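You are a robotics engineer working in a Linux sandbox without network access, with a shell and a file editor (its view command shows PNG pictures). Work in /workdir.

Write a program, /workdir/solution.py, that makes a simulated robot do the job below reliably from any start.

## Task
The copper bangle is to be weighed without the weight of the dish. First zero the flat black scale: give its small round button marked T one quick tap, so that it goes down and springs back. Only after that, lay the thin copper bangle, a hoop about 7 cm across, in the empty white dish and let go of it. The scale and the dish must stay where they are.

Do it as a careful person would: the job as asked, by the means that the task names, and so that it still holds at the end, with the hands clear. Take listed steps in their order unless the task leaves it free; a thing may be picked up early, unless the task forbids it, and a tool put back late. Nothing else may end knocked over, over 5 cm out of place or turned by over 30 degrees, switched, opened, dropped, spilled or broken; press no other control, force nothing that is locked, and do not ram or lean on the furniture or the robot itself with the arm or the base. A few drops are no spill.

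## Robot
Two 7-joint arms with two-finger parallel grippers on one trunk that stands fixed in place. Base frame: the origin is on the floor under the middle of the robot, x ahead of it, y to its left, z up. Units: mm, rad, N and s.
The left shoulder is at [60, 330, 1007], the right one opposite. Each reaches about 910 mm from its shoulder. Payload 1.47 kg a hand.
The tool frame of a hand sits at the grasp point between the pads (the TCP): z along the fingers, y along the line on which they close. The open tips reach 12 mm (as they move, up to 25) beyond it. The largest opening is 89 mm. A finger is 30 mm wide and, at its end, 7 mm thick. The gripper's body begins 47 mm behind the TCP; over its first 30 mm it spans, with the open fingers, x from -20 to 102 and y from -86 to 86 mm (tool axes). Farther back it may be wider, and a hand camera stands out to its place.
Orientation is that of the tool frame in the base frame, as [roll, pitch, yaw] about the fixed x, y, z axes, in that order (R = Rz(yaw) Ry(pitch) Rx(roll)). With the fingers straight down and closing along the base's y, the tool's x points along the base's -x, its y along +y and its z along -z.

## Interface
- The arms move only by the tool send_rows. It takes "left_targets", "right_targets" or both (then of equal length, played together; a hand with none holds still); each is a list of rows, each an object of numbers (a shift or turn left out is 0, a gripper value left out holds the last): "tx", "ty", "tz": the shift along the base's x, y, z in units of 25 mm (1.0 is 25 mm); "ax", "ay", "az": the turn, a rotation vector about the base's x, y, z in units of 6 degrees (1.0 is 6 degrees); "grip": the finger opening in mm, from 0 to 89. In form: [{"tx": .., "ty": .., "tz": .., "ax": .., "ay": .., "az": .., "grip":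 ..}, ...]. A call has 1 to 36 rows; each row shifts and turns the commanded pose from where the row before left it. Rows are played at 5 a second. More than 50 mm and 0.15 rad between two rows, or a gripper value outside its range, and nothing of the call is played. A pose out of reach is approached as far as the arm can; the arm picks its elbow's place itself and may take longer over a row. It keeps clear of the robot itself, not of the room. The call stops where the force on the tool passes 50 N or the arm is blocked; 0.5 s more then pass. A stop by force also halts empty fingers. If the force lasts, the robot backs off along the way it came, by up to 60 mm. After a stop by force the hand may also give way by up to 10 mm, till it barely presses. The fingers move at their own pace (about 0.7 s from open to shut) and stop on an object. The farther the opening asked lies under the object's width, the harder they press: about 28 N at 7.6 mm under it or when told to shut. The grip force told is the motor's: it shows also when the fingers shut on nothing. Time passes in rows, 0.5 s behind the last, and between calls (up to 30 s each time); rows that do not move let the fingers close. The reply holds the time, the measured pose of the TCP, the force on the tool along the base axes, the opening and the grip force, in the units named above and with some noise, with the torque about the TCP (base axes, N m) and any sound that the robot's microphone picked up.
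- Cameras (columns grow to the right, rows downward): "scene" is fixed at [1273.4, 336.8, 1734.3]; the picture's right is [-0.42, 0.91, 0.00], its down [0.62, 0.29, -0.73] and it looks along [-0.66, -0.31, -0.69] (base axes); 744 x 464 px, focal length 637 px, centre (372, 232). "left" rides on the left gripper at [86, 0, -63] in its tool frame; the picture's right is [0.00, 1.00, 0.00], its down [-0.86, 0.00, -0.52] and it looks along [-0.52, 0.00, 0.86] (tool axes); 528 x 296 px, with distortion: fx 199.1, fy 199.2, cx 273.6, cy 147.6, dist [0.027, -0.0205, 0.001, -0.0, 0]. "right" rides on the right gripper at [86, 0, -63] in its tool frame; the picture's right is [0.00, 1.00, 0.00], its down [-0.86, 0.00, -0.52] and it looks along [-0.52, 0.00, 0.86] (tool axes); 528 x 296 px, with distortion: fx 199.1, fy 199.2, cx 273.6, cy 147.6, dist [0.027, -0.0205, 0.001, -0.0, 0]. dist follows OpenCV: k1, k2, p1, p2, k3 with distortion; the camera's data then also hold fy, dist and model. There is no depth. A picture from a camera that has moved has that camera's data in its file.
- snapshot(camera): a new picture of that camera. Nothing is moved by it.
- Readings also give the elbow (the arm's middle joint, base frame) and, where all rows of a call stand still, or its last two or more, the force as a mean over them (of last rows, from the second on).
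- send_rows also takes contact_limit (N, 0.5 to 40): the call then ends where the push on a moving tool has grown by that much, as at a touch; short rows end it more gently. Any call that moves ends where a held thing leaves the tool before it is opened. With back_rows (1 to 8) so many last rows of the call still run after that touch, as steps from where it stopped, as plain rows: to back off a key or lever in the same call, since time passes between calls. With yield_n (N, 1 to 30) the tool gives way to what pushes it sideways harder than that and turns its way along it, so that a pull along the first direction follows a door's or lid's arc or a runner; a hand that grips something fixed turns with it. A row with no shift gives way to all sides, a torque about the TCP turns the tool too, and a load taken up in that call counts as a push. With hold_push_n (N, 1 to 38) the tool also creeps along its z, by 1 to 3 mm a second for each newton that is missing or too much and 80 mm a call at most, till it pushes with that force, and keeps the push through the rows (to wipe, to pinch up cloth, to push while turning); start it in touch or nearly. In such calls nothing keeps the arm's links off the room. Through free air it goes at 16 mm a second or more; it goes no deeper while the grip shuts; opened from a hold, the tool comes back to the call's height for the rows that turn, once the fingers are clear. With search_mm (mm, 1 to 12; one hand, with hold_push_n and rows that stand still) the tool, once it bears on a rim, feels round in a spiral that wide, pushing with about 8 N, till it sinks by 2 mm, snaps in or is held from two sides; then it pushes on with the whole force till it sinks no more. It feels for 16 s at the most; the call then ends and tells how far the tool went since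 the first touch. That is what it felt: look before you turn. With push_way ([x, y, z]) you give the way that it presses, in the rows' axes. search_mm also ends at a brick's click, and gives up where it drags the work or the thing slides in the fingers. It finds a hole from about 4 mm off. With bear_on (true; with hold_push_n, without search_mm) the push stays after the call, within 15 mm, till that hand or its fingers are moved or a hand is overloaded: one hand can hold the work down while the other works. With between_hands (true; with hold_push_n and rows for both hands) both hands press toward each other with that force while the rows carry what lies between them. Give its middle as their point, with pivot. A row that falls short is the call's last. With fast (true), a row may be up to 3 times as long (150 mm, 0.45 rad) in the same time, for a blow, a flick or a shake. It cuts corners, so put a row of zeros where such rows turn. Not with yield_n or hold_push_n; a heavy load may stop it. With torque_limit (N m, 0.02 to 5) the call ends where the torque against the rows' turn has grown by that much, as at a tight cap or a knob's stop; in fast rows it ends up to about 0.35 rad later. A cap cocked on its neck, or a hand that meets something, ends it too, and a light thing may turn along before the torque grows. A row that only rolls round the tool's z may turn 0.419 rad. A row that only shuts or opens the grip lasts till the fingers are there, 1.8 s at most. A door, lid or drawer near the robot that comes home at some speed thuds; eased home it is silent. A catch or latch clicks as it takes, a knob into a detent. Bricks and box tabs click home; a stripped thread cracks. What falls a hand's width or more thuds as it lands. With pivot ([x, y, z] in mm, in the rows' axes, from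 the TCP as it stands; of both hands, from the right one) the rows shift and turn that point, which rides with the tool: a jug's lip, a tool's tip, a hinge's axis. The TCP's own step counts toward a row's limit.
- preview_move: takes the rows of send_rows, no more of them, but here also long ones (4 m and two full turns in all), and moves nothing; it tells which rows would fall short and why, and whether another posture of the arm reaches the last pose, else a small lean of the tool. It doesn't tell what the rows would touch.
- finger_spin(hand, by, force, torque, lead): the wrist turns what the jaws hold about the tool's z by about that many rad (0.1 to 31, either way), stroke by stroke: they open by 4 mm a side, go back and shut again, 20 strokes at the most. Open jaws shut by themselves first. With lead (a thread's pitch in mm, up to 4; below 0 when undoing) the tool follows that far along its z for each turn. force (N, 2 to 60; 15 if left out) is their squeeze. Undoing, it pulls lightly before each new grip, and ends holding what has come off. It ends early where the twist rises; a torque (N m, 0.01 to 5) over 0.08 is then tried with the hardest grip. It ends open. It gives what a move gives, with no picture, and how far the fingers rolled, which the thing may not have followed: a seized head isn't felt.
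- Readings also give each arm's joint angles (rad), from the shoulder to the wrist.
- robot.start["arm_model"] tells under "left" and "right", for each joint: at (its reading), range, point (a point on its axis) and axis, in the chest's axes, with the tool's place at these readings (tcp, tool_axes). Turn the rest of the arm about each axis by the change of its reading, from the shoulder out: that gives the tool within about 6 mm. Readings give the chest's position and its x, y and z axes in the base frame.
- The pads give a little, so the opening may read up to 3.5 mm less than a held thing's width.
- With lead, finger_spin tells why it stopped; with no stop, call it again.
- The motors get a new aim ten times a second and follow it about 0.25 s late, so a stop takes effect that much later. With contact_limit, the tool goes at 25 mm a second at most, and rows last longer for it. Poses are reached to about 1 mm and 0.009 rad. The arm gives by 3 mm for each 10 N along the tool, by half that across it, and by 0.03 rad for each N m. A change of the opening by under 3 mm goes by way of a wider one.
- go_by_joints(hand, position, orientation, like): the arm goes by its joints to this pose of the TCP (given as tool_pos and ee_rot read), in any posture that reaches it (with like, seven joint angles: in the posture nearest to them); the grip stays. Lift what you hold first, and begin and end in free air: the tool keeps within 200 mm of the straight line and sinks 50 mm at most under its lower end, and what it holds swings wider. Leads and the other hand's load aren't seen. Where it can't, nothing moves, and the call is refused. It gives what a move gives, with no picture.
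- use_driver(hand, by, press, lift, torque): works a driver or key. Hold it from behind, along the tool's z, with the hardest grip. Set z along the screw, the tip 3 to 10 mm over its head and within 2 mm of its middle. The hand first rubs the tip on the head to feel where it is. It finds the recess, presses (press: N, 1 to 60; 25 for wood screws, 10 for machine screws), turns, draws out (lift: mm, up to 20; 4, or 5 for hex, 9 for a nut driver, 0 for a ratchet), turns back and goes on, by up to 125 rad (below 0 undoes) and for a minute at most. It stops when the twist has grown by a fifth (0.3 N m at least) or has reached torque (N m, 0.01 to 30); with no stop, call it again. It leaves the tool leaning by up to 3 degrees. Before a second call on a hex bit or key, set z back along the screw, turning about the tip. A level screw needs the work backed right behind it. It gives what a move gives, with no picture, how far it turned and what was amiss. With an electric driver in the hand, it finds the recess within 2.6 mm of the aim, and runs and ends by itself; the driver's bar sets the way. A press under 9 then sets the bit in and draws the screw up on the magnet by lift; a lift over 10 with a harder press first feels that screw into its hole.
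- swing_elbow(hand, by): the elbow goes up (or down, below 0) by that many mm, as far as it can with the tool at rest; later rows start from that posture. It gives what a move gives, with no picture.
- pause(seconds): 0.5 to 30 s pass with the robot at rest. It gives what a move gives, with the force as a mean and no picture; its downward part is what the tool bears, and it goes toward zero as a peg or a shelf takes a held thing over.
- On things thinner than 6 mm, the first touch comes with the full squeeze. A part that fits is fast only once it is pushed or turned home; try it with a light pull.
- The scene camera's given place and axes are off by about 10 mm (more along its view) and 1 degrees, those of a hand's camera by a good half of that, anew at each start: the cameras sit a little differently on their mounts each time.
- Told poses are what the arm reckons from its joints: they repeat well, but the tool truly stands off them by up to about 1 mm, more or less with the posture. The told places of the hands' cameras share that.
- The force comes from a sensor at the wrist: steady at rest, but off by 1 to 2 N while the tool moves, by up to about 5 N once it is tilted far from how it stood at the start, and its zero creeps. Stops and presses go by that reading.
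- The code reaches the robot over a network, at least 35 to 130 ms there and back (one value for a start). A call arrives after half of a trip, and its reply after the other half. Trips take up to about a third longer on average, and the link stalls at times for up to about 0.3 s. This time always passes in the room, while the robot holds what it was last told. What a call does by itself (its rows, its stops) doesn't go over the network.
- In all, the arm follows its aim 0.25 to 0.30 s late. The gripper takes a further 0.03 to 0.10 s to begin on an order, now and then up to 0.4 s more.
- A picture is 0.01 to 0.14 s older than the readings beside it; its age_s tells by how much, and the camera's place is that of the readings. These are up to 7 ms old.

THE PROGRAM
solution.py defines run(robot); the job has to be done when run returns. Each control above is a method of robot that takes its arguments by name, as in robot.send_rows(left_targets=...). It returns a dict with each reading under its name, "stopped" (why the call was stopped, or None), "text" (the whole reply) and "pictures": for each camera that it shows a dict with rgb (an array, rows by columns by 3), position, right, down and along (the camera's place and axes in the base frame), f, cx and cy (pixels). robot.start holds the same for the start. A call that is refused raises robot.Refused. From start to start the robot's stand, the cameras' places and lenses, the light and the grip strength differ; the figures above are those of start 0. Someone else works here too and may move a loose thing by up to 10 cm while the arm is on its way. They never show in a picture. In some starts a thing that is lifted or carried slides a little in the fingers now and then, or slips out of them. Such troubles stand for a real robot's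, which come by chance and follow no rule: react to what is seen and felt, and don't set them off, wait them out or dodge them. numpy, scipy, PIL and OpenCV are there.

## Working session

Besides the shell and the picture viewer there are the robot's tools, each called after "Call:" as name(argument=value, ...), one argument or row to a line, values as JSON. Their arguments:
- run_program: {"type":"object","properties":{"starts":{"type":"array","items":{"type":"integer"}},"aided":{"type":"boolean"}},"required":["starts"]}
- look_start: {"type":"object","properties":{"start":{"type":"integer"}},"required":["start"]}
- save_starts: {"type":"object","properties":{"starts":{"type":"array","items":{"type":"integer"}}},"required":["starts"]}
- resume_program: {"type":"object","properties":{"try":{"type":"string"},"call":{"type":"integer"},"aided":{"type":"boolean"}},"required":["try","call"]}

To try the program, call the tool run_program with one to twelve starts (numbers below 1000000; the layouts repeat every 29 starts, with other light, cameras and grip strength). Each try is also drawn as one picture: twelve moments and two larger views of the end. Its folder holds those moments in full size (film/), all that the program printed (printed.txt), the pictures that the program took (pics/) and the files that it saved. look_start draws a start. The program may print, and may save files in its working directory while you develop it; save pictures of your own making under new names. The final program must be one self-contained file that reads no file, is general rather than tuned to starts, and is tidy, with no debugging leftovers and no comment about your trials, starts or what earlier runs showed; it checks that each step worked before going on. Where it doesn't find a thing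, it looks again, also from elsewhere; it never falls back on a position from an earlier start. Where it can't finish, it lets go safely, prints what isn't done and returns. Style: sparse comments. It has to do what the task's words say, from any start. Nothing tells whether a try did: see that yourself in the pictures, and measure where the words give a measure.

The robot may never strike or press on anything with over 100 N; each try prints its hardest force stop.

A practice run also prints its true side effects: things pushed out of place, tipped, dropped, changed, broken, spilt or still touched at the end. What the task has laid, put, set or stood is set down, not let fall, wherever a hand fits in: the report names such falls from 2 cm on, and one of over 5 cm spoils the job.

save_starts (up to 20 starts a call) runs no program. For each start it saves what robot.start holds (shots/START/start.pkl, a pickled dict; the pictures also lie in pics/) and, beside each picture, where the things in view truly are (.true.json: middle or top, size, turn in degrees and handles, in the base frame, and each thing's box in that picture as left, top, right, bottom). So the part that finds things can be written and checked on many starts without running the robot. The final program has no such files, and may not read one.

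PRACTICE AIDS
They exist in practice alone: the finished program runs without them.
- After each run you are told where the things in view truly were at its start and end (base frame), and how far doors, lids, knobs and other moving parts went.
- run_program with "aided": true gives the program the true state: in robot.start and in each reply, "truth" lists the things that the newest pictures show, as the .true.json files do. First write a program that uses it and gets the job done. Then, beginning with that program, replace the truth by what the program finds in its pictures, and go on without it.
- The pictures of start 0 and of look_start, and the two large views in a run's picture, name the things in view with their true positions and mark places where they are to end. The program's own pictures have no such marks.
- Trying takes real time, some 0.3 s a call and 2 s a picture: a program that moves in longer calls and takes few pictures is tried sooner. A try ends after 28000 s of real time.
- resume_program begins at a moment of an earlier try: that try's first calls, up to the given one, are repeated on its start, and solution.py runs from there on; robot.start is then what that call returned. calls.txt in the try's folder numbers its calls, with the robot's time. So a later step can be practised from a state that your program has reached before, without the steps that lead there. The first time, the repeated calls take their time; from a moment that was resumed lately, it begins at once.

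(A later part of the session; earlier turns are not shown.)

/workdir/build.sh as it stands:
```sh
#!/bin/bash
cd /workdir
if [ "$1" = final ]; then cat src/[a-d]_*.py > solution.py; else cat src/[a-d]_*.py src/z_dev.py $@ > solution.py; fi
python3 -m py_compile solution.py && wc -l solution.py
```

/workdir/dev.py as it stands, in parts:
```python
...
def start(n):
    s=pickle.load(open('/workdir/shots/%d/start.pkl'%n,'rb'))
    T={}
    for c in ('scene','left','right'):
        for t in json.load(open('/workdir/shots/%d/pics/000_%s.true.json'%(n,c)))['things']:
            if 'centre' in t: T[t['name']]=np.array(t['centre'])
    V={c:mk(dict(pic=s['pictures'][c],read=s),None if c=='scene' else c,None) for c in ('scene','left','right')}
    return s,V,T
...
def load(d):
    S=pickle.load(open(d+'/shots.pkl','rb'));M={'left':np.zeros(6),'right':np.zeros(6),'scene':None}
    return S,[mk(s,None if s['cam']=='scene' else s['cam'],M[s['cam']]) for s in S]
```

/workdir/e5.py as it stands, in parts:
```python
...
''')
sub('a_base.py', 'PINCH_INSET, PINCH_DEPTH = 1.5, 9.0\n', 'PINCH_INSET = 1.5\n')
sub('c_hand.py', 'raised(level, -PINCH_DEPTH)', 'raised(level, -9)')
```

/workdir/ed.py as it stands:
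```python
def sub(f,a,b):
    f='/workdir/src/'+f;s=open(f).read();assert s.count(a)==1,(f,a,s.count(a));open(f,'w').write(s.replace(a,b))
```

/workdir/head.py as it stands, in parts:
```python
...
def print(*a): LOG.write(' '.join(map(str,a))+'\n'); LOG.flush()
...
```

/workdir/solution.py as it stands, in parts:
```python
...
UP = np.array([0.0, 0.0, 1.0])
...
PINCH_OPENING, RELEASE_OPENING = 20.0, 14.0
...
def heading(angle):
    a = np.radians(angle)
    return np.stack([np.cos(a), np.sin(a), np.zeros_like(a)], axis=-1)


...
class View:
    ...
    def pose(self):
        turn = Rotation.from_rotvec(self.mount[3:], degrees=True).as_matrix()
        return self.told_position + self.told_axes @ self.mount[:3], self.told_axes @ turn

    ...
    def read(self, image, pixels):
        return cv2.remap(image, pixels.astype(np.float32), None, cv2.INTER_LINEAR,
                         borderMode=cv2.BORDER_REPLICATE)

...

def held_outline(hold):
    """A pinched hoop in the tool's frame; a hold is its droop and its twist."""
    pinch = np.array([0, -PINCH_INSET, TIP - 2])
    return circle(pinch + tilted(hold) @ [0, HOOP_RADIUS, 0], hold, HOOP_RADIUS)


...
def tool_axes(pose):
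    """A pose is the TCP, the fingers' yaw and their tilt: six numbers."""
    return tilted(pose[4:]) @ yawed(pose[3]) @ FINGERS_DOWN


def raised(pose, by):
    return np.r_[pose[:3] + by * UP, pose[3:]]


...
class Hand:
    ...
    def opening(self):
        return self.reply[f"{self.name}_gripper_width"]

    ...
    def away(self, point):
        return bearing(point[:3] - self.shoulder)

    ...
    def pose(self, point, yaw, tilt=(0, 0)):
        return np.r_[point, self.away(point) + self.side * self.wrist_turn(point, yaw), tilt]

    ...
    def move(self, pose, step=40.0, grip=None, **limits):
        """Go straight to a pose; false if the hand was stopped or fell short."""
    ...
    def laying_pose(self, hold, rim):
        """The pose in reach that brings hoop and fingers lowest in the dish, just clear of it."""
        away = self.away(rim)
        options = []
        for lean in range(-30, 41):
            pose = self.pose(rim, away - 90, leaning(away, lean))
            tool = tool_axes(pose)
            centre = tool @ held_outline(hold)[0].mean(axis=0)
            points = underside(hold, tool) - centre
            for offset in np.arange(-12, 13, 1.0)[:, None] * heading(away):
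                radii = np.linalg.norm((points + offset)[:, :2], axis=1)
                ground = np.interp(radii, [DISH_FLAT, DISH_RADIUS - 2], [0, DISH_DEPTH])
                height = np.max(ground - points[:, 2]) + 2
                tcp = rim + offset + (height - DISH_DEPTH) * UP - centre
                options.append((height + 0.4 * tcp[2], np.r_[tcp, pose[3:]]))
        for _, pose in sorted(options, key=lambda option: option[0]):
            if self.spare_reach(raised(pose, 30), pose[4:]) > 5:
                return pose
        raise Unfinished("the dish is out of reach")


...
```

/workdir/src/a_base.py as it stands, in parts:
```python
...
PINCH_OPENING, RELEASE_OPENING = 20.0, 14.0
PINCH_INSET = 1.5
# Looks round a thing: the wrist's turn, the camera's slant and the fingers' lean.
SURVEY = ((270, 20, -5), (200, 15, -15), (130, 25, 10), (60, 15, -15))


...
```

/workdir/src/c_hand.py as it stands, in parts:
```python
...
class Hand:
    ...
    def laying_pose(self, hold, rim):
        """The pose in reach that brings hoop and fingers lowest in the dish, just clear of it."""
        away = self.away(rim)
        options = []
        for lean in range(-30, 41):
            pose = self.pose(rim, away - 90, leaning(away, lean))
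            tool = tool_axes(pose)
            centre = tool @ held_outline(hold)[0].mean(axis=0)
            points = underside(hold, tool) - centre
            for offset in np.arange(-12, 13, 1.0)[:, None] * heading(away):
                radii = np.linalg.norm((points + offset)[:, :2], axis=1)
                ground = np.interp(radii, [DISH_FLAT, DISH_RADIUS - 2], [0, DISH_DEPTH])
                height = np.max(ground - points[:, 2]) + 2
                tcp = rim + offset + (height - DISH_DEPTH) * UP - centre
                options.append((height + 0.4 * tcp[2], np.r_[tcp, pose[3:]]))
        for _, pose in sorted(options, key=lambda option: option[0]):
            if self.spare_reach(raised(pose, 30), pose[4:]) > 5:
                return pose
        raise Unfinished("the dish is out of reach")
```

```bash
cd /workdir && sed -n '/FAULT/,$p' runs/016_start32/log.txt | cut -c1-170 | grep -v -E "search_hoop|calibrate" | head -120
```

```text
FAULT drop at [ 671.5 -104.8  830.8  219.4   -8.8  -11.2]
49 se l 75.0 [670.8, -104.2, 830.8] [0.3, 0.1, 0.0] 30.0 
50 se l 76.0 [670.9, -104.2, 830.7] [0.2, 0.0, 0.2] 0.0 
51 se l 77.3 [676.7, -150.9, 830.6] [-0.2, 0.1, 0.1] 0.0 
52 se l 79.6 [639.7, -122.6, 1009.0] [0.1, 0.0, 0.0] 0.0 
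53 go l 85.5 [400.9, 400.0, 1009.6] [0.0, -0.2, 0.2] 0.0 
54 go r 90.6 [705.4, -180.5, 931.3] [-0.4, -0.3, 0.1] 0.0 
55 snap 19 right [('copper bangle', [696.0, -121.0, 786.0], 28), ('trinket dish', [698.0, -170.0, 779.0], 0)]
56 se r 93.9 [696.5, -121.5, 925.2] [-0.1, -0.2, 0.0] 0.0 
57 snap 20 right [('copper bangle', [696.0, -121.0, 786.0], 28), ('trinket dish', [698.0, -170.0, 779.0], 0)]
58 se r 96.8 [685.3, -101.9, 851.2] [0.0, -0.3, 0.0] 0.0 
59 snap 21 right [('copper bangle', [696.0, -121.0, 786.0], 28), ('trinket dish', [698.0, -170.0, 779.0], 0)]
60 se r 99.7 [669.6, -121.1, 842.2] [-0.2, -0.2, 0.0] 0.0 
61 snap 22 right [('copper bangle', [696.0, -121.0, 786.0], 28), ('trinket dish', [698.0, -170.0, 779.0], 0)]
62 se r 102.7 [683.1, -141.4, 868.1] [0.2, -0.3, 0.1] 0.0 
63 snap 23 right [('copper bangle', [696.0, -121.0, 786.0], 28), ('trinket dish', [698.0, -170.0, 779.0], 0)]
64 se r 105.9 [698.5, -137.6, 842.9] [0.0, -0.2, -0.1] 0.0 
65 snap 24 right [('copper bangle', [696.0, -121.0, 786.0], 28), ('trinket dish', [698.0, -170.0, 779.0], 0)]
  fit_hoop ([ 694.8 -120.   785.9  -28.8   -5. ] 0.94)  0.1s
66 se r 109.1 [692.9, -148.1, 860.7] [0.0, -0.3, 0.0] 20.0 
67 snap 25 right [('copper bangle', [696.0, -121.0, 786.0], 28), ('trinket dish', [698.0, -170.0, 779.0], 0)]
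  fit_hoop ([ 696.8 -120.3  785.8  -28.8   -4.9] 0.93)  0.1s
68 se r 111.6 [693.0, -147.8, 834.6] [0.0, -0.2, -0.1] 20.0 
69 se r 115.6 [693.3, -148.3, 817.6] [-0.2, -0.3, -0.1] 20.0 
70 se r 116.5 [693.3, -148.1, 817.8] [-0.3, -0.2, 0.6] 8.5 
  pinch True [ 694.1 -149.1  802.6] 0.0s
  pick True  0.6s
71 se r 117.7 [693.0, -147.3, 849.7] [-0.7, 0.5, 2.4] 5.5 
72 snap 26 right [('copper bangle', [696.0, -140.0, 804.0], 76), ('trinket dish', [697.0, -181.0, 779.0], 0)]
  fit_hold [73.5 -4.1]  2.1s
  locate_dish ([ 696.4 -179.3  789.3] 1.00)  0.0s
  laying_pose [ 643.1 -190.5  837.5  -76.7    9.2  -38.9]  0.1s
73 se r 121.4 [692.7, -148.4, 894.9] [-0.2, -0.4, -0.4] 4.8 
74 se r 125.4 [642.2, -189.2, 895.4] [-0.4, -0.8, -0.3] 4.8 
75 snap 27 right [('copper bangle', [673.0, -186.0, 861.0], 47), ('trinket dish', [697.0, -198.0, 779.0], 0)]
  fit_hold [89.7  2.4]  1.6s
  locate_dish ([ 695.7 -195.2  790.4] 0.86)  0.1s
  laying_pose [ 649.  -206.1  852.2  -78.     8.3  -39.1]  0.1s
76 se r 128.1 [647.6, -204.2, 876.8] [-0.6, -0.4, -0.1] 4.8 
77 snap 28 right [('copper bangle', [679.0, -202.0, 842.0], 47), ('trinket dish', [697.0, -198.0, 779.0], 0)]
  fit_hold [88.8  5.8]  1.6s
  locate_dish ([ 695.8 -195.8  790.2] 0.88)  0.1s
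  laying_pose [ 649.  -208.   851.3  -78.1    8.3  -39.1]  0.1s
78 se r 131.6 [648.0, -206.3, 859.2] [-0.4, -0.4, -0.1] 4.8 
79 se r 133.8 [647.8, -206.1, 850.6] [-0.3, -0.5, -0.1] 4.8 
80 se r 135.0 [648.7, -206.2, 851.9] [-0.1, -0.5, -0.1] 14.1 
81 se r 137.0 [610.4, -213.8, 897.8] [-0.5, -0.5, -0.3] 14.1 
82 snap 29 right [('copper bangle', [647.0, -209.0, 786.0], 26), ('trinket dish', [697.0, -198.0, 779.0], 0)]
  locate_dish ([ 694.9 -195.9  790.8] 0.79)  0.1s
  fit_hoop ([ 660.9 -214.9  778.8    0.    -0.6] 0.46)  0.1s
  sees_it_laid False  0.2s
83 se r 138.2 [610.9, -213.2, 930.5] [-0.2, -0.2, -0.4] 14.1 
84 go r 142.0 [676.8, -209.0, 930.7] [-0.2, -0.4, -0.1] 14.1 
85 snap 30 right [('copper bangle', [647.0, -209.0, 786.0], 26), ('trinket dish', [697.0, -198.0, 779.0], 0)]
86 se r 143.4 [641.4, -178.9, 850.6] [0.0, -0.6, -0.2] 0.0 
87 snap 31 right [('copper bangle', [647.0, -209.0, 786.0], 26), ('trinket dish', [697.0, -198.0, 779.0], 0)]
88 se r 146.3 [624.7, -196.1, 842.3] [-0.2, 0.3, -0.4] 0.0 
89 snap 32 right [('copper bangle', [647.0, -209.0, 786.0], 26), ('trinket dish', [697.0, -198.0, 779.0], 0)]
90 se r 149.3 [635.9, -218.7, 867.1] [-0.3, 0.0, -0.6] 0.0 
91 snap 33 right [('copper bangle', [647.0, -209.0, 786.0], 26), ('trinket dish', [697.0, -198.0, 779.0], 0)]
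92 se r 152.3 [659.7, -214.2, 842.8] [-0.4, -0.5, -0.1] 0.0 
93 snap 34 right [('copper bangle', [647.0, -209.0, 786.0], 26), ('trinket dish', [697.0, -198.0, 779.0], 0)]
  fit_hoop ([ 647.4 -207.6  786.1    6.9  -26.1] 0.89)  0.1s
94 se r 159.5 [673.2, -197.5, 861.7] [-0.3, -0.3, -0.2] 20.0 
95 snap 35 right [('copper bangle', [647.0, -209.0, 786.0], 26), ('trinket dish', [697.0, -198.0, 779.0], 0)]
  fit_hoop ([ 646.9 -206.9  786.1    6.9  -26.1] 0.84)  0.1s
96 se r 162.0 [672.8, -197.2, 835.0] [-0.1, -0.2, -0.1] 20.0 
97 se r 166.0 [672.9, -197.7, 817.5] [-0.1, -0.2, -0.3] 20.0 
98 se r 167.1 [672.8, -197.6, 817.7] [-0.4, 0.0, 0.3] 8.1 
  pinch True [ 675.1 -197.1  801.9] 0.0s
  pick True  0.5s
99 se r 168.3 [673.1, -197.6, 847.2] [-0.1, -0.1, -0.5] 8.1 
100 snap 36 right [('copper bangle', [647.0, -209.0, 816.0], 27), ('trinket dish', [697.0, -198.0, 779.0], 0)]
  fit_hold [23.9  2.6]  0.1s
  locate_dish ([ 697.2 -197.4  790.2] 1.00)  0.0s
  laying_pose [ 664.6 -204.5  806.1  -78.2    5.9  -28.4]  0.1s
101 se r 169.5 [673.5, -197.9, 862.6] [-0.3, -0.1, -0.1] 8.1 
102 se r 172.9 [667.4, -202.3, 862.7] [0.0, -0.3, -0.5] 8.1 
103 snap 37 right [('copper bangle', [684.0, -229.0, 833.0], 31), ('trinket dish', [697.0, -198.0, 779.0], 0)]
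  fit_hold [24.   2.6]  0.1s
  locate_dish ([ 697.6 -196.2  790.1] 0.99)  0.1s
  laying_pose [ 665.1 -203.4  806.1  -78.1    6.   -28.4]  0.1s
104 se r 176.6 [663.3, -204.6, 858.4] [-0.7, 0.2, -0.6] 8.1 
105 snap 38 right [('copper bangle', [703.0, -196.0, 844.0], 4), ('trinket dish', [697.0, -198.0, 779.0], 0)]
  fit_hold [24.5  2.7]  0.1s
  locate_dish ([ 695.9 -196.   790.3] 0.82)  0.1s
  laying_pose [ 663.3 -203.2  806.1  -78.1    6.   -28.4]  0.1s
106 se r 180.5 [662.1, -204.1, 814.7] [-0.4, -0.2, -0.5] 8.1 
107 se r 182.6 [662.0, -204.8, 806.3] [-0.1, 0.0, -0.4] 8.1 
108 se r 183.9 [663.3, -204.6, 807.8] [0.4, -0.1, 0.7] 13.7 
109 se r 185.9 [634.1, -210.9, 859.7] [0.0, -0.1, -0.2] 13.7 
110 snap 39 right [('copper bangle', [695.0, -196.0, 777.0], 0), ('trinket dish', [693.0, -199.0, 779.0], 0)]
  locate_dish ([ 692.  -196.7  791.2] 0.84)  0.0s
  fit_hoop ([ 695.  -196.   778.7    0.5   -1.1] 0.89)  0.1s
  sees_it_laid True  0.1s
111 se r 187.6 [634.4, -210.9, 1052.3] [-0.1, -0.3, -0.6] 13.7 
112 go r 189.2 [399.5, -400.0, 1052.3] [0.0, 0.1, -0.3] 13.7 
```

```bash
cd /workdir && for d in runs/012_start3[012] runs/013_start29 runs/013_start3[017] runs/014_start32 runs/014_start37 runs/015_start2[68] runs/015_start3[027] runs/016_start3[027]; do echo "$d: $(sed -n '/FAULT/,$p' $d/log.txt | grep ' snap ' | sed 's/.*copper bangle//' | sed "s/trinket dish//; s/\.0//g; s/[]['(),]//g" | uniq | head -4 | tr '\n' '|')"; done
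```

```text
runs/012_start30:  673 -4 762 16  698 -120 779 0| 683 1 752 0  698 -120 779 0| 682 3 805 2  698 -120 779 0| 690 -57 809 5  698 -120 779 0|
runs/012_start31:  642 -57 762 16  648 -170 779 0| 634 -62 799 17  648 -170 779 0| 648 -162 813 15  648 -170 779 0| 645 -170 777 0  644 -171 779 0|
runs/012_start32:  702 -149 788 17  698 -170 779 0| 704 -149 818 15  698 -165 779 0| 702 -163 814 14  698 -165 779 0| 699 -165 777 0  698 -165 779 0|
runs/013_start29:  614 -69 766 25  648 -220 779 0| 613 -69 796 26  648 -220 779 0| 643 -151 820 20  648 -220 779 0| 657 -217 817 4  648 -220 779 0|
runs/013_start30:  671 9 752 0  698 -120 779 0| 672 6 805 1  698 -120 779 0| 706 -115 809 7  698 -120 779 0| 695 -123 777 0  693 -122 779 0|
runs/013_start31:  612 -17 767 26  648 -170 779 0| 614 -18 798 21  648 -170 779 0| 647 -106 817 14  648 -170 779 0| 657 -164 815 9  648 -170 779 0|
runs/013_start37:  644 -172 787 28  648 -220 779 0| 644 -171 817 23  648 -222 779 0| 654 -218 814 10  670 -221 779 0| 675 -216 817 11  670 -221 779 0|
runs/014_start32:  696 -124 787 29  698 -170 779 0| 698 -133 823 44  691 -174 779 0| 703 -179 833 44  691 -174 779 0| 688 -161 848 54  691 -174 779 0|
runs/014_start37:  645 -171 786 27  648 -220 779 0| 643 -170 817 25  648 -220 779 0| 637 -234 831 40  648 -220 779 0| 652 -216 852 12  648 -220 779 0|
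runs/015_start26:  617 128 769 9  698 -170 779 0| 603 118 793 32  698 -170 779 0| 624 -10 836 46  698 -170 779 0| 682 -106 854 51  698 -170 779 0|
runs/015_start28:  635 53 766 16  698 -170 779 0| 632 57 766 16  698 -170 779 0| 632 50 821 38  698 -170 779 0| 670 -68 827 46  698 -170 779 0|
runs/015_start30:  674 -7 762 16  698 -120 779 0| 666 -11 798 19  698 -120 779 0| 669 -87 819 29  698 -120 779 0| 708 -118 832 38  698 -120 779 0|
runs/015_start32:  696 -123 787 28  698 -170 779 0| 693 -127 818 27  695 -175 779 0| 706 -189 828 35  695 -175 779 0| 697 -164 837 29  695 -175 779 0|
runs/015_start37:  646 -171 786 27  648 -220 779 0| 642 -179 819 28  646 -221 779 0| 655 -235 832 39  646 -221 779 0| 649 -207 842 26  646 -221 779 0|
runs/016_start30:  636 100 767 17  698 -120 779 0| 636 102 799 16  698 -120 779 0| 660 -34 820 16  698 -120 779 0| 705 -124 829 5  698 -120 779 0|
runs/016_start32:  696 -121 786 28  698 -170 779 0| 696 -140 804 76  697 -181 779 0| 673 -186 861 47  697 -198 779 0| 679 -202 842 47  697 -198 779 0|
runs/016_start37:  644 -170 786 27  648 -220 779 0| 645 -169 816 27  648 -220 779 0| 635 -233 830 44  648 -220 779 0| 654 -217 854 11  648 -220 779 0|
```

```bash
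cd /workdir && sed -n 80,90p runs/016_start25/calls.txt | cut -c1-200 && cat > mklay.py <<'EOF'
"""python mklay.py d h [dish_x dish_y] -> solution.py (experiment only)"""
import sys, os
d, h = float(sys.argv[1]), float(sys.argv[2])
open('src/x_lay.py','w').write('''

def run(robot):
    hand = Hand(robot, "left")
    def show(tag):
        r = robot.snapshot(camera="left")
        print(tag, hand.reply["left_tool_pos"], hand.reply["left_force"], hand.opening(), [(t['name'][:7], t['centre'], t.get('tilt')) for t in r['truth'] if 'centre' in t and t['name'] in ('copper bangle', 'trinket dish')])
    goal = np.array([677.3, -153.8, 804.4, 231.9, -10.5, -13.4])
    goal[3] = hand.pose(goal[:3], goal[3])[3]
    goal[:3] += -%f * heading(hand.away(goal)) + %f * UP
    hand.move(raised(goal, 8), step=3, contact_limit=3)
    hand.move(goal, step=1, contact_limit=1.2); show("down")
    tool = tool_axes(hand.aim)
    hand.move(hand.aim + np.r_[tool[:2, 1], 1, 0, 0, 0], grip=RELEASE_OPENING); show("open")
    hand.move(hand.aim - np.r_[60 * tool[:, 2], 0, 0, 0], step=10); show("out")
''' % (d, h))
os.system('cat src/[a-d]_*.py src/x_lay.py > solution.py')
EOF
python3 mklay.py 0 0
```

```text
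80 124.3 s snapshot
81 126.5 s send_rows
82 126.6 s snapshot
83 128.9 s send_rows
84 129.0 s snapshot
85 131.2 s send_rows
86 133.5 s send_rows
87 134.9 s send_rows
88 136.9 s send_rows
89 137.0 s snapshot
90 139.8 s send_rows
```

Call:
resume_program(
  try="016_start25",
  call=83,
  aided=true,
)

```text
start 25: the program ran to its end; ended at 136 s after 7 calls; force stops 0; side effects: none; picture: runs/017_start25/film.png
truly, at the start (base frame, mm): bench scale tare button middle [584.0, -225.0, 769.0], slid to -0.0 (shut 0.0, open 2.0); copper bangle middle [597.0, 250.0, 756.0], turned -90.0 degrees; trinket dish top [698.0, -170.0, 775.0], turned -90.0 degrees; bench scale middle [670.0, -170.0, 759.0], turned -90.0 degrees; trinket dish middle [698.0, -170.0, 779.0], turned -90.0 degrees; green stone pendant middle [581.0, 185.0, 759.0], turned -90.0 degrees; drop charm middle [577.0, 163.0, 756.0], turned -90.0 degrees; turquoise shell pendant middle [580.0, 132.0, 757.0], turned -90.0 degrees; jewellery brush middle [840.0, -240.0, 767.0], turned -90.0 degrees; dolphin charm middle [586.0, 153.0, 756.0], turned -90.0 degrees; lapis sun pendant middle [585.0, 23.0, 758.0], turned -90.0 degrees; turquoise wrapped pendant middle [822.0, -323.0, 754.0], turned -90.0 degrees; shell charm middle [602.0, 148.0, 756.0], turned -90.0 degrees; linen liner middle [602.0, 150.0, 753.0], turned -90.0 degrees; seahorse charm middle [609.0, 158.0, 758.0], turned -90.0 degrees; malachite sun pendant middle [585.0, 78.0, 758.0], turned -90.0 degrees
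truly, at the end (base frame, mm): bench scale tare button middle [584.0, -225.0, 769.0], slid to -0.0 (shut 0.0, open 2.0); copper bangle middle [708.0, -176.0, 785.0], turned 97.0 degrees; trinket dish top [698.0, -170.0, 775.0], turned -90.0 degrees; bench scale middle [670.0, -170.0, 759.0], turned -90.0 degrees; trinket dish middle [698.0, -170.0, 779.0], turned -90.0 degrees; lapis sun pendant middle [585.0, 23.0, 758.0], turned -90.0 degrees; jewellery brush middle [840.0, -240.0, 767.0], turned -90.0 degrees; garnet sun pendant middle [625.0, 50.0, 758.0], turned -90.0 degrees; linen liner middle [711.0, 48.0, 754.0], turned -90.0 degrees; linen liner middle [602.0, 48.0, 754.0], turned -90.0 degrees; amethyst sun pendant middle [729.0, 50.0, 758.0], turned -90.0 degrees; rose quartz sun pendant middle [689.0, 79.0, 758.0], turned -90.0 degrees; malachite sun pendant middle [585.0, 78.0, 758.0], turned -90.0 degrees; turquoise wrapped pendant middle [822.0, -323.0, 754.0], turned -90.0 degrees; linen liner middle [815.0, 48.0, 754.0], turned -90.0 degrees; turquoise sun pendant middle [794.0, 78.0, 758.0], turned -90.0 degrees
truly, parts that move: bench scale tare button slides from 0 (shut) to 2 (open) mm: -0 at the start, -0 to -0 on the way, -0 at the end
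down [677.6, -154.1, 805.5] [-0.1, -0.3, -0.1] 8.4 [('copper ', [708.0, -176.0, 793.0], 17), ('trinket', [698.0, -170.0, 779.0], 0)]
open [678.3, -154.7, 806.8] [-0.3, -0.3, 0.1] 13.6 [('copper ', [708.0, -176.0, 785.0], 13), ('trinket', [698.0, -170.0, 779.0], 0)]
out [664.6, -144.2, 864.5] [-0.4, -0.5, 0.2] 13.6 [('copper ', [708.0, -176.0, 785.0], 13), ('trinket', [698.0, -170.0, 779.0], 0)]
```

```bash
cd /workdir && python3 mklay.py 2 0
```

```text
(no output)
```

Call:
resume_program(
  try="016_start25",
  call=83,
  aided=true,
)

```text
start 25: the program ran to its end; ended at 136 s after 7 calls; force stops 0; side effects: none; picture: runs/018_start25/film.png
truly, at the start (base frame, mm): bench scale tare button middle [584.0, -225.0, 769.0], slid to -0.0 (shut 0.0, open 2.0); copper bangle middle [597.0, 250.0, 756.0], turned -90.0 degrees; trinket dish top [698.0, -170.0, 775.0], turned -90.0 degrees; bench scale middle [670.0, -170.0, 759.0], turned -90.0 degrees; trinket dish middle [698.0, -170.0, 779.0], turned -90.0 degrees; green stone pendant middle [581.0, 185.0, 759.0], turned -90.0 degrees; drop charm middle [577.0, 163.0, 756.0], turned -90.0 degrees; turquoise shell pendant middle [580.0, 132.0, 757.0], turned -90.0 degrees; jewellery brush middle [840.0, -240.0, 767.0], turned -90.0 degrees; dolphin charm middle [586.0, 153.0, 756.0], turned -90.0 degrees; lapis sun pendant middle [585.0, 23.0, 758.0], turned -90.0 degrees; turquoise wrapped pendant middle [822.0, -323.0, 754.0], turned -90.0 degrees; shell charm middle [602.0, 148.0, 756.0], turned -90.0 degrees; linen liner middle [602.0, 150.0, 753.0], turned -90.0 degrees; seahorse charm middle [609.0, 158.0, 758.0], turned -90.0 degrees; malachite sun pendant middle [585.0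, 78.0, 758.0], turned -90.0 degrees
truly, at the end (base frame, mm): bench scale tare button middle [584.0, -225.0, 769.0], slid to -0.0 (shut 0.0, open 2.0); copper bangle middle [696.0, -169.0, 777.0], turned 101.0 degrees; trinket dish top [698.0, -170.0, 775.0], turned -90.0 degrees; bench scale middle [670.0, -170.0, 759.0], turned -90.0 degrees; trinket dish middle [698.0, -170.0, 779.0], turned -90.0 degrees; lapis sun pendant middle [585.0, 23.0, 758.0], turned -90.0 degrees; jewellery brush middle [840.0, -240.0, 767.0], turned -90.0 degrees; garnet sun pendant middle [625.0, 50.0, 758.0], turned -90.0 degrees; linen liner middle [711.0, 48.0, 754.0], turned -90.0 degrees; linen liner middle [602.0, 48.0, 754.0], turned -90.0 degrees; amethyst sun pendant middle [729.0, 50.0, 758.0], turned -90.0 degrees; rose quartz sun pendant middle [689.0, 79.0, 758.0], turned -90.0 degrees; malachite sun pendant middle [585.0, 78.0, 758.0], turned -90.0 degrees; turquoise wrapped pendant middle [822.0, -323.0, 754.0], turned -90.0 degrees; linen liner middle [815.0, 48.0, 754.0], turned -90.0 degrees; turquoise sun pendant middle [794.0, 78.0, 758.0], turned -90.0 degrees
truly, parts that move: bench scale tare button slides from 0 (shut) to 2 (open) mm: -0 at the start, -0 to -0 on the way, -0 at the end
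down [676.0, -152.3, 805.1] [-0.1, -0.4, 0.0] 8.4 [('copper ', [706.0, -175.0, 792.0], 13), ('trinket', [698.0, -170.0, 779.0], 0)]
open [676.9, -153.1, 807.4] [0.1, -0.5, 1.8] 14.0 [('copper ', [698.0, -171.0, 777.0], 0), ('trinket', [698.0, -170.0, 779.0], 0)]
out [662.1, -142.8, 863.2] [-0.3, -0.6, 0.0] 14.4 [('copper ', [696.0, -169.0, 777.0], 0), ('trinket', [698.0, -170.0, 779.0], 0)]
```

```bash
cd /workdir && python3 mklay.py 4.5 3
```

```text
(no output)
```

Call:
resume_program(
  try="016_start25",
  call=83,
  aided=true,
)

```text
start 25: the program ran to its end; ended at 136 s after 7 calls; force stops 0; side effects: none; picture: runs/019_start25/film.png
truly, at the start (base frame, mm): bench scale tare button middle [584.0, -225.0, 769.0], slid to -0.0 (shut 0.0, open 2.0); copper bangle middle [597.0, 250.0, 756.0], turned -90.0 degrees; trinket dish top [698.0, -170.0, 775.0], turned -90.0 degrees; bench scale middle [670.0, -170.0, 759.0], turned -90.0 degrees; trinket dish middle [698.0, -170.0, 779.0], turned -90.0 degrees; green stone pendant middle [581.0, 185.0, 759.0], turned -90.0 degrees; drop charm middle [577.0, 163.0, 756.0], turned -90.0 degrees; turquoise shell pendant middle [580.0, 132.0, 757.0], turned -90.0 degrees; jewellery brush middle [840.0, -240.0, 767.0], turned -90.0 degrees; dolphin charm middle [586.0, 153.0, 756.0], turned -90.0 degrees; lapis sun pendant middle [585.0, 23.0, 758.0], turned -90.0 degrees; turquoise wrapped pendant middle [822.0, -323.0, 754.0], turned -90.0 degrees; shell charm middle [602.0, 148.0, 756.0], turned -90.0 degrees; linen liner middle [602.0, 150.0, 753.0], turned -90.0 degrees; seahorse charm middle [609.0, 158.0, 758.0], turned -90.0 degrees; malachite sun pendant middle [585.0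, 78.0, 758.0], turned -90.0 degrees
truly, at the end (base frame, mm): bench scale tare button middle [584.0, -225.0, 769.0], slid to -0.0 (shut 0.0, open 2.0); copper bangle middle [697.0, -170.0, 777.0], turned 100.0 degrees; trinket dish top [698.0, -170.0, 775.0], turned -90.0 degrees; bench scale middle [670.0, -170.0, 759.0], turned -90.0 degrees; trinket dish middle [698.0, -170.0, 779.0], turned -90.0 degrees; lapis sun pendant middle [585.0, 23.0, 758.0], turned -90.0 degrees; garnet sun pendant middle [625.0, 50.0, 758.0], turned -90.0 degrees; linen liner middle [711.0, 48.0, 754.0], turned -90.0 degrees; jewellery brush middle [840.0, -240.0, 767.0], turned -90.0 degrees; linen liner middle [602.0, 48.0, 754.0], turned -90.0 degrees; amethyst sun pendant middle [729.0, 50.0, 758.0], turned -90.0 degrees; rose quartz sun pendant middle [689.0, 79.0, 758.0], turned -90.0 degrees; malachite sun pendant middle [585.0, 78.0, 758.0], turned -90.0 degrees; turquoise wrapped pendant middle [822.0, -323.0, 754.0], turned -90.0 degrees; linen liner middle [815.0, 48.0, 754.0], turned -90.0 degrees; fish bead middle [626.0, 112.0, 757.0], turned -90.0 degrees
truly, parts that move: bench scale tare button slides from 0 (shut) to 2 (open) mm: -0 at the start, -0 to -0 on the way, -0 at the end
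down [674.0, -151.5, 808.5] [-0.2, -0.3, 0.1] 8.4 [('copper ', [704.0, -174.0, 795.0], 13), ('trinket', [698.0, -170.0, 779.0], 0)]
open [674.7, -152.1, 809.6] [-0.4, -0.2, 0.1] 14.4 [('copper ', [697.0, -170.0, 777.0], 0), ('trinket', [698.0, -170.0, 779.0], 0)]
out [660.5, -141.0, 866.3] [-0.4, -0.8, 0.0] 14.4 [('copper ', [697.0, -170.0, 777.0], 0), ('trinket', [698.0, -170.0, 779.0], 0)]
```

```bash
cd /workdir && ./build.sh final && cat > /tmp/lp.py <<'EOF'
import sys, pickle, numpy as np, re
np.set_printoptions(precision=1, suppress=True)
src = open('/workdir/solution.py').read()
class R: start = pickle.load(open('/workdir/shots/25/start.pkl','rb'))
for lim in (12, 9, 8, 7):
    g = {}
    exec(src.replace('np.arange(-12, 13, 1.0)', f'np.arange(-{lim}, {lim+1}, 1.0)'), g)
    for name, rim, hold in (('left',(698,-170,790),(1,-3)), ('left',(648,-170,790),(1,-3)), ('left',(698,-170,790),(7,-3)), ('left',(698,-170,790),(25,3)), ('right',(698,-170,790),(1,-3)), ('right',(698,-170,790),(22,17))):
        h = g['Hand'](R, name); rim = np.array(rim, float); hold = np.array(hold, float)
        p = h.laying_pose(hold, rim); c = p[:3] + g['tool_axes'](p) @ g['held_outline'](hold)[0].mean(0)
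        print(lim, name, rim[:2], hold, 'tcp d %.1f z %.1f lean %.0f' % (np.linalg.norm(p[:2]-rim[:2]), p[2], np.linalg.norm(p[4:])), 'offset %.1f centre z %.1f' % (np.linalg.norm(c[:2]-rim[:2]), c[2]))
EOF
python3 /tmp/lp.py
```

```text
880 solution.py
12 left [ 698. -170.] [ 1. -3.] tcp d 27.5 z 804.8 lean 16 offset 11.0 centre z 791.8
12 left [ 648. -170.] [ 1. -3.] tcp d 24.6 z 804.2 lean 9 offset 12.0 centre z 786.6
12 left [ 698. -170.] [ 7. -3.] tcp d 27.2 z 804.6 lean 16 offset 12.0 centre z 788.0
12 left [ 698. -170.] [25.  3.] tcp d 33.7 z 805.2 lean 30 offset 11.0 centre z 788.0
12 right [ 698. -170.] [ 1. -3.] tcp d 24.6 z 804.2 lean 9 offset 12.0 centre z 786.6
12 right [ 698. -170.] [22. 17.] tcp d 33.7 z 805.5 lean 31 offset 11.0 centre z 791.1
9 left [ 698. -170.] [ 1. -3.] tcp d 29.5 z 806.9 lean 16 offset 9.0 centre z 793.9
9 left [ 648. -170.] [ 1. -3.] tcp d 27.0 z 807.3 lean 7 offset 9.0 centre z 788.5
9 left [ 698. -170.] [ 7. -3.] tcp d 30.2 z 807.8 lean 16 offset 9.0 centre z 791.2
9 left [ 698. -170.] [25.  3.] tcp d 34.4 z 807.9 lean 26 offset 9.0 centre z 787.6
9 right [ 698. -170.] [ 1. -3.] tcp d 25.9 z 807.1 lean 4 offset 9.0 centre z 786.4
9 right [ 698. -170.] [22. 17.] tcp d 34.6 z 808.3 lean 27 offset 9.0 centre z 790.8
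8 left [ 698. -170.] [ 1. -3.] tcp d 30.5 z 808.0 lean 16 offset 8.0 centre z 795.0
8 left [ 648. -170.] [ 1. -3.] tcp d 28.0 z 808.4 lean 7 offset 8.0 centre z 789.5
8 left [ 698. -170.] [ 7. -3.] tcp d 31.2 z 808.8 lean 16 offset 8.0 centre z 792.3
8 left [ 698. -170.] [25.  3.] tcp d 34.7 z 809.4 lean 24 offset 8.0 centre z 787.6
8 right [ 698. -170.] [ 1. -3.] tcp d 27.7 z 810.7 lean 4 offset 4.0 centre z 785.4
8 right [ 698. -170.] [22. 17.] tcp d 34.7 z 810.2 lean 24 offset 8.0 centre z 790.4
7 left [ 698. -170.] [ 1. -3.] tcp d 31.5 z 809.1 lean 16 offset 7.0 centre z 796.0
7 left [ 648. -170.] [ 1. -3.] tcp d 29.0 z 809.5 lean 7 offset 7.0 centre z 790.6
7 left [ 698. -170.] [ 7. -3.] tcp d 31.9 z 810.0 lean 15 offset 7.0 centre z 792.7
7 left [ 698. -170.] [25.  3.] tcp d 35.3 z 810.3 lean 23 offset 7.0 centre z 787.8
7 right [ 698. -170.] [ 1. -3.] tcp d 27.7 z 810.7 lean 4 offset 4.0 centre z 785.4
7 right [ 698. -170.] [22. 17.] tcp d 34.9 z 811.4 lean 22 offset 7.0 centre z 790.1
```

```bash
cd /workdir && python3 - <<'EOF'
from ed import sub
import inspect
print(inspect.signature(sub))
EOF
cat ed.py
```

```text
(f, a, b)
def sub(f,a,b):
    f='/workdir/src/'+f;s=open(f).read();assert s.count(a)==1,(f,a,s.count(a));open(f,'w').write(s.replace(a,b))
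```

```bash
cd /workdir && python3 - <<'EOF'
from ed import sub
sub('a_base.py', "PINCH_INSET = 1.5\n", "PINCH_INSET = 1.5\n# Let go farther off the dish's centre, the hoop would come down on the rim.\nLAYING_OFFSET = 8.0\n")
sub('c_hand.py', "np.arange(-12, 13, 1.0)[:, None] * heading(away)", "np.linspace(-LAYING_OFFSET, LAYING_OFFSET, 17)[:, None] * heading(away)")
EOF
rm -f src/x_lay.py
./build.sh final && awk 'length>110' solution.py; grep -n -E "open\(|pickle|truth|_log|import " solution.py; python3 -m pyflakes solution.py 2>&1 | head; md5sum solution.py
```

```text
882 solution.py
5:from itertools import product
7:import cv2
8:import numpy as np
9:from scipy import ndimage
10:from scipy.optimize import least_squares
11:from scipy.spatial.transform import Rotation
python3.13: No module named pyflakes
d86ffd886a7fc46b34697762789f9181  solution.py
```

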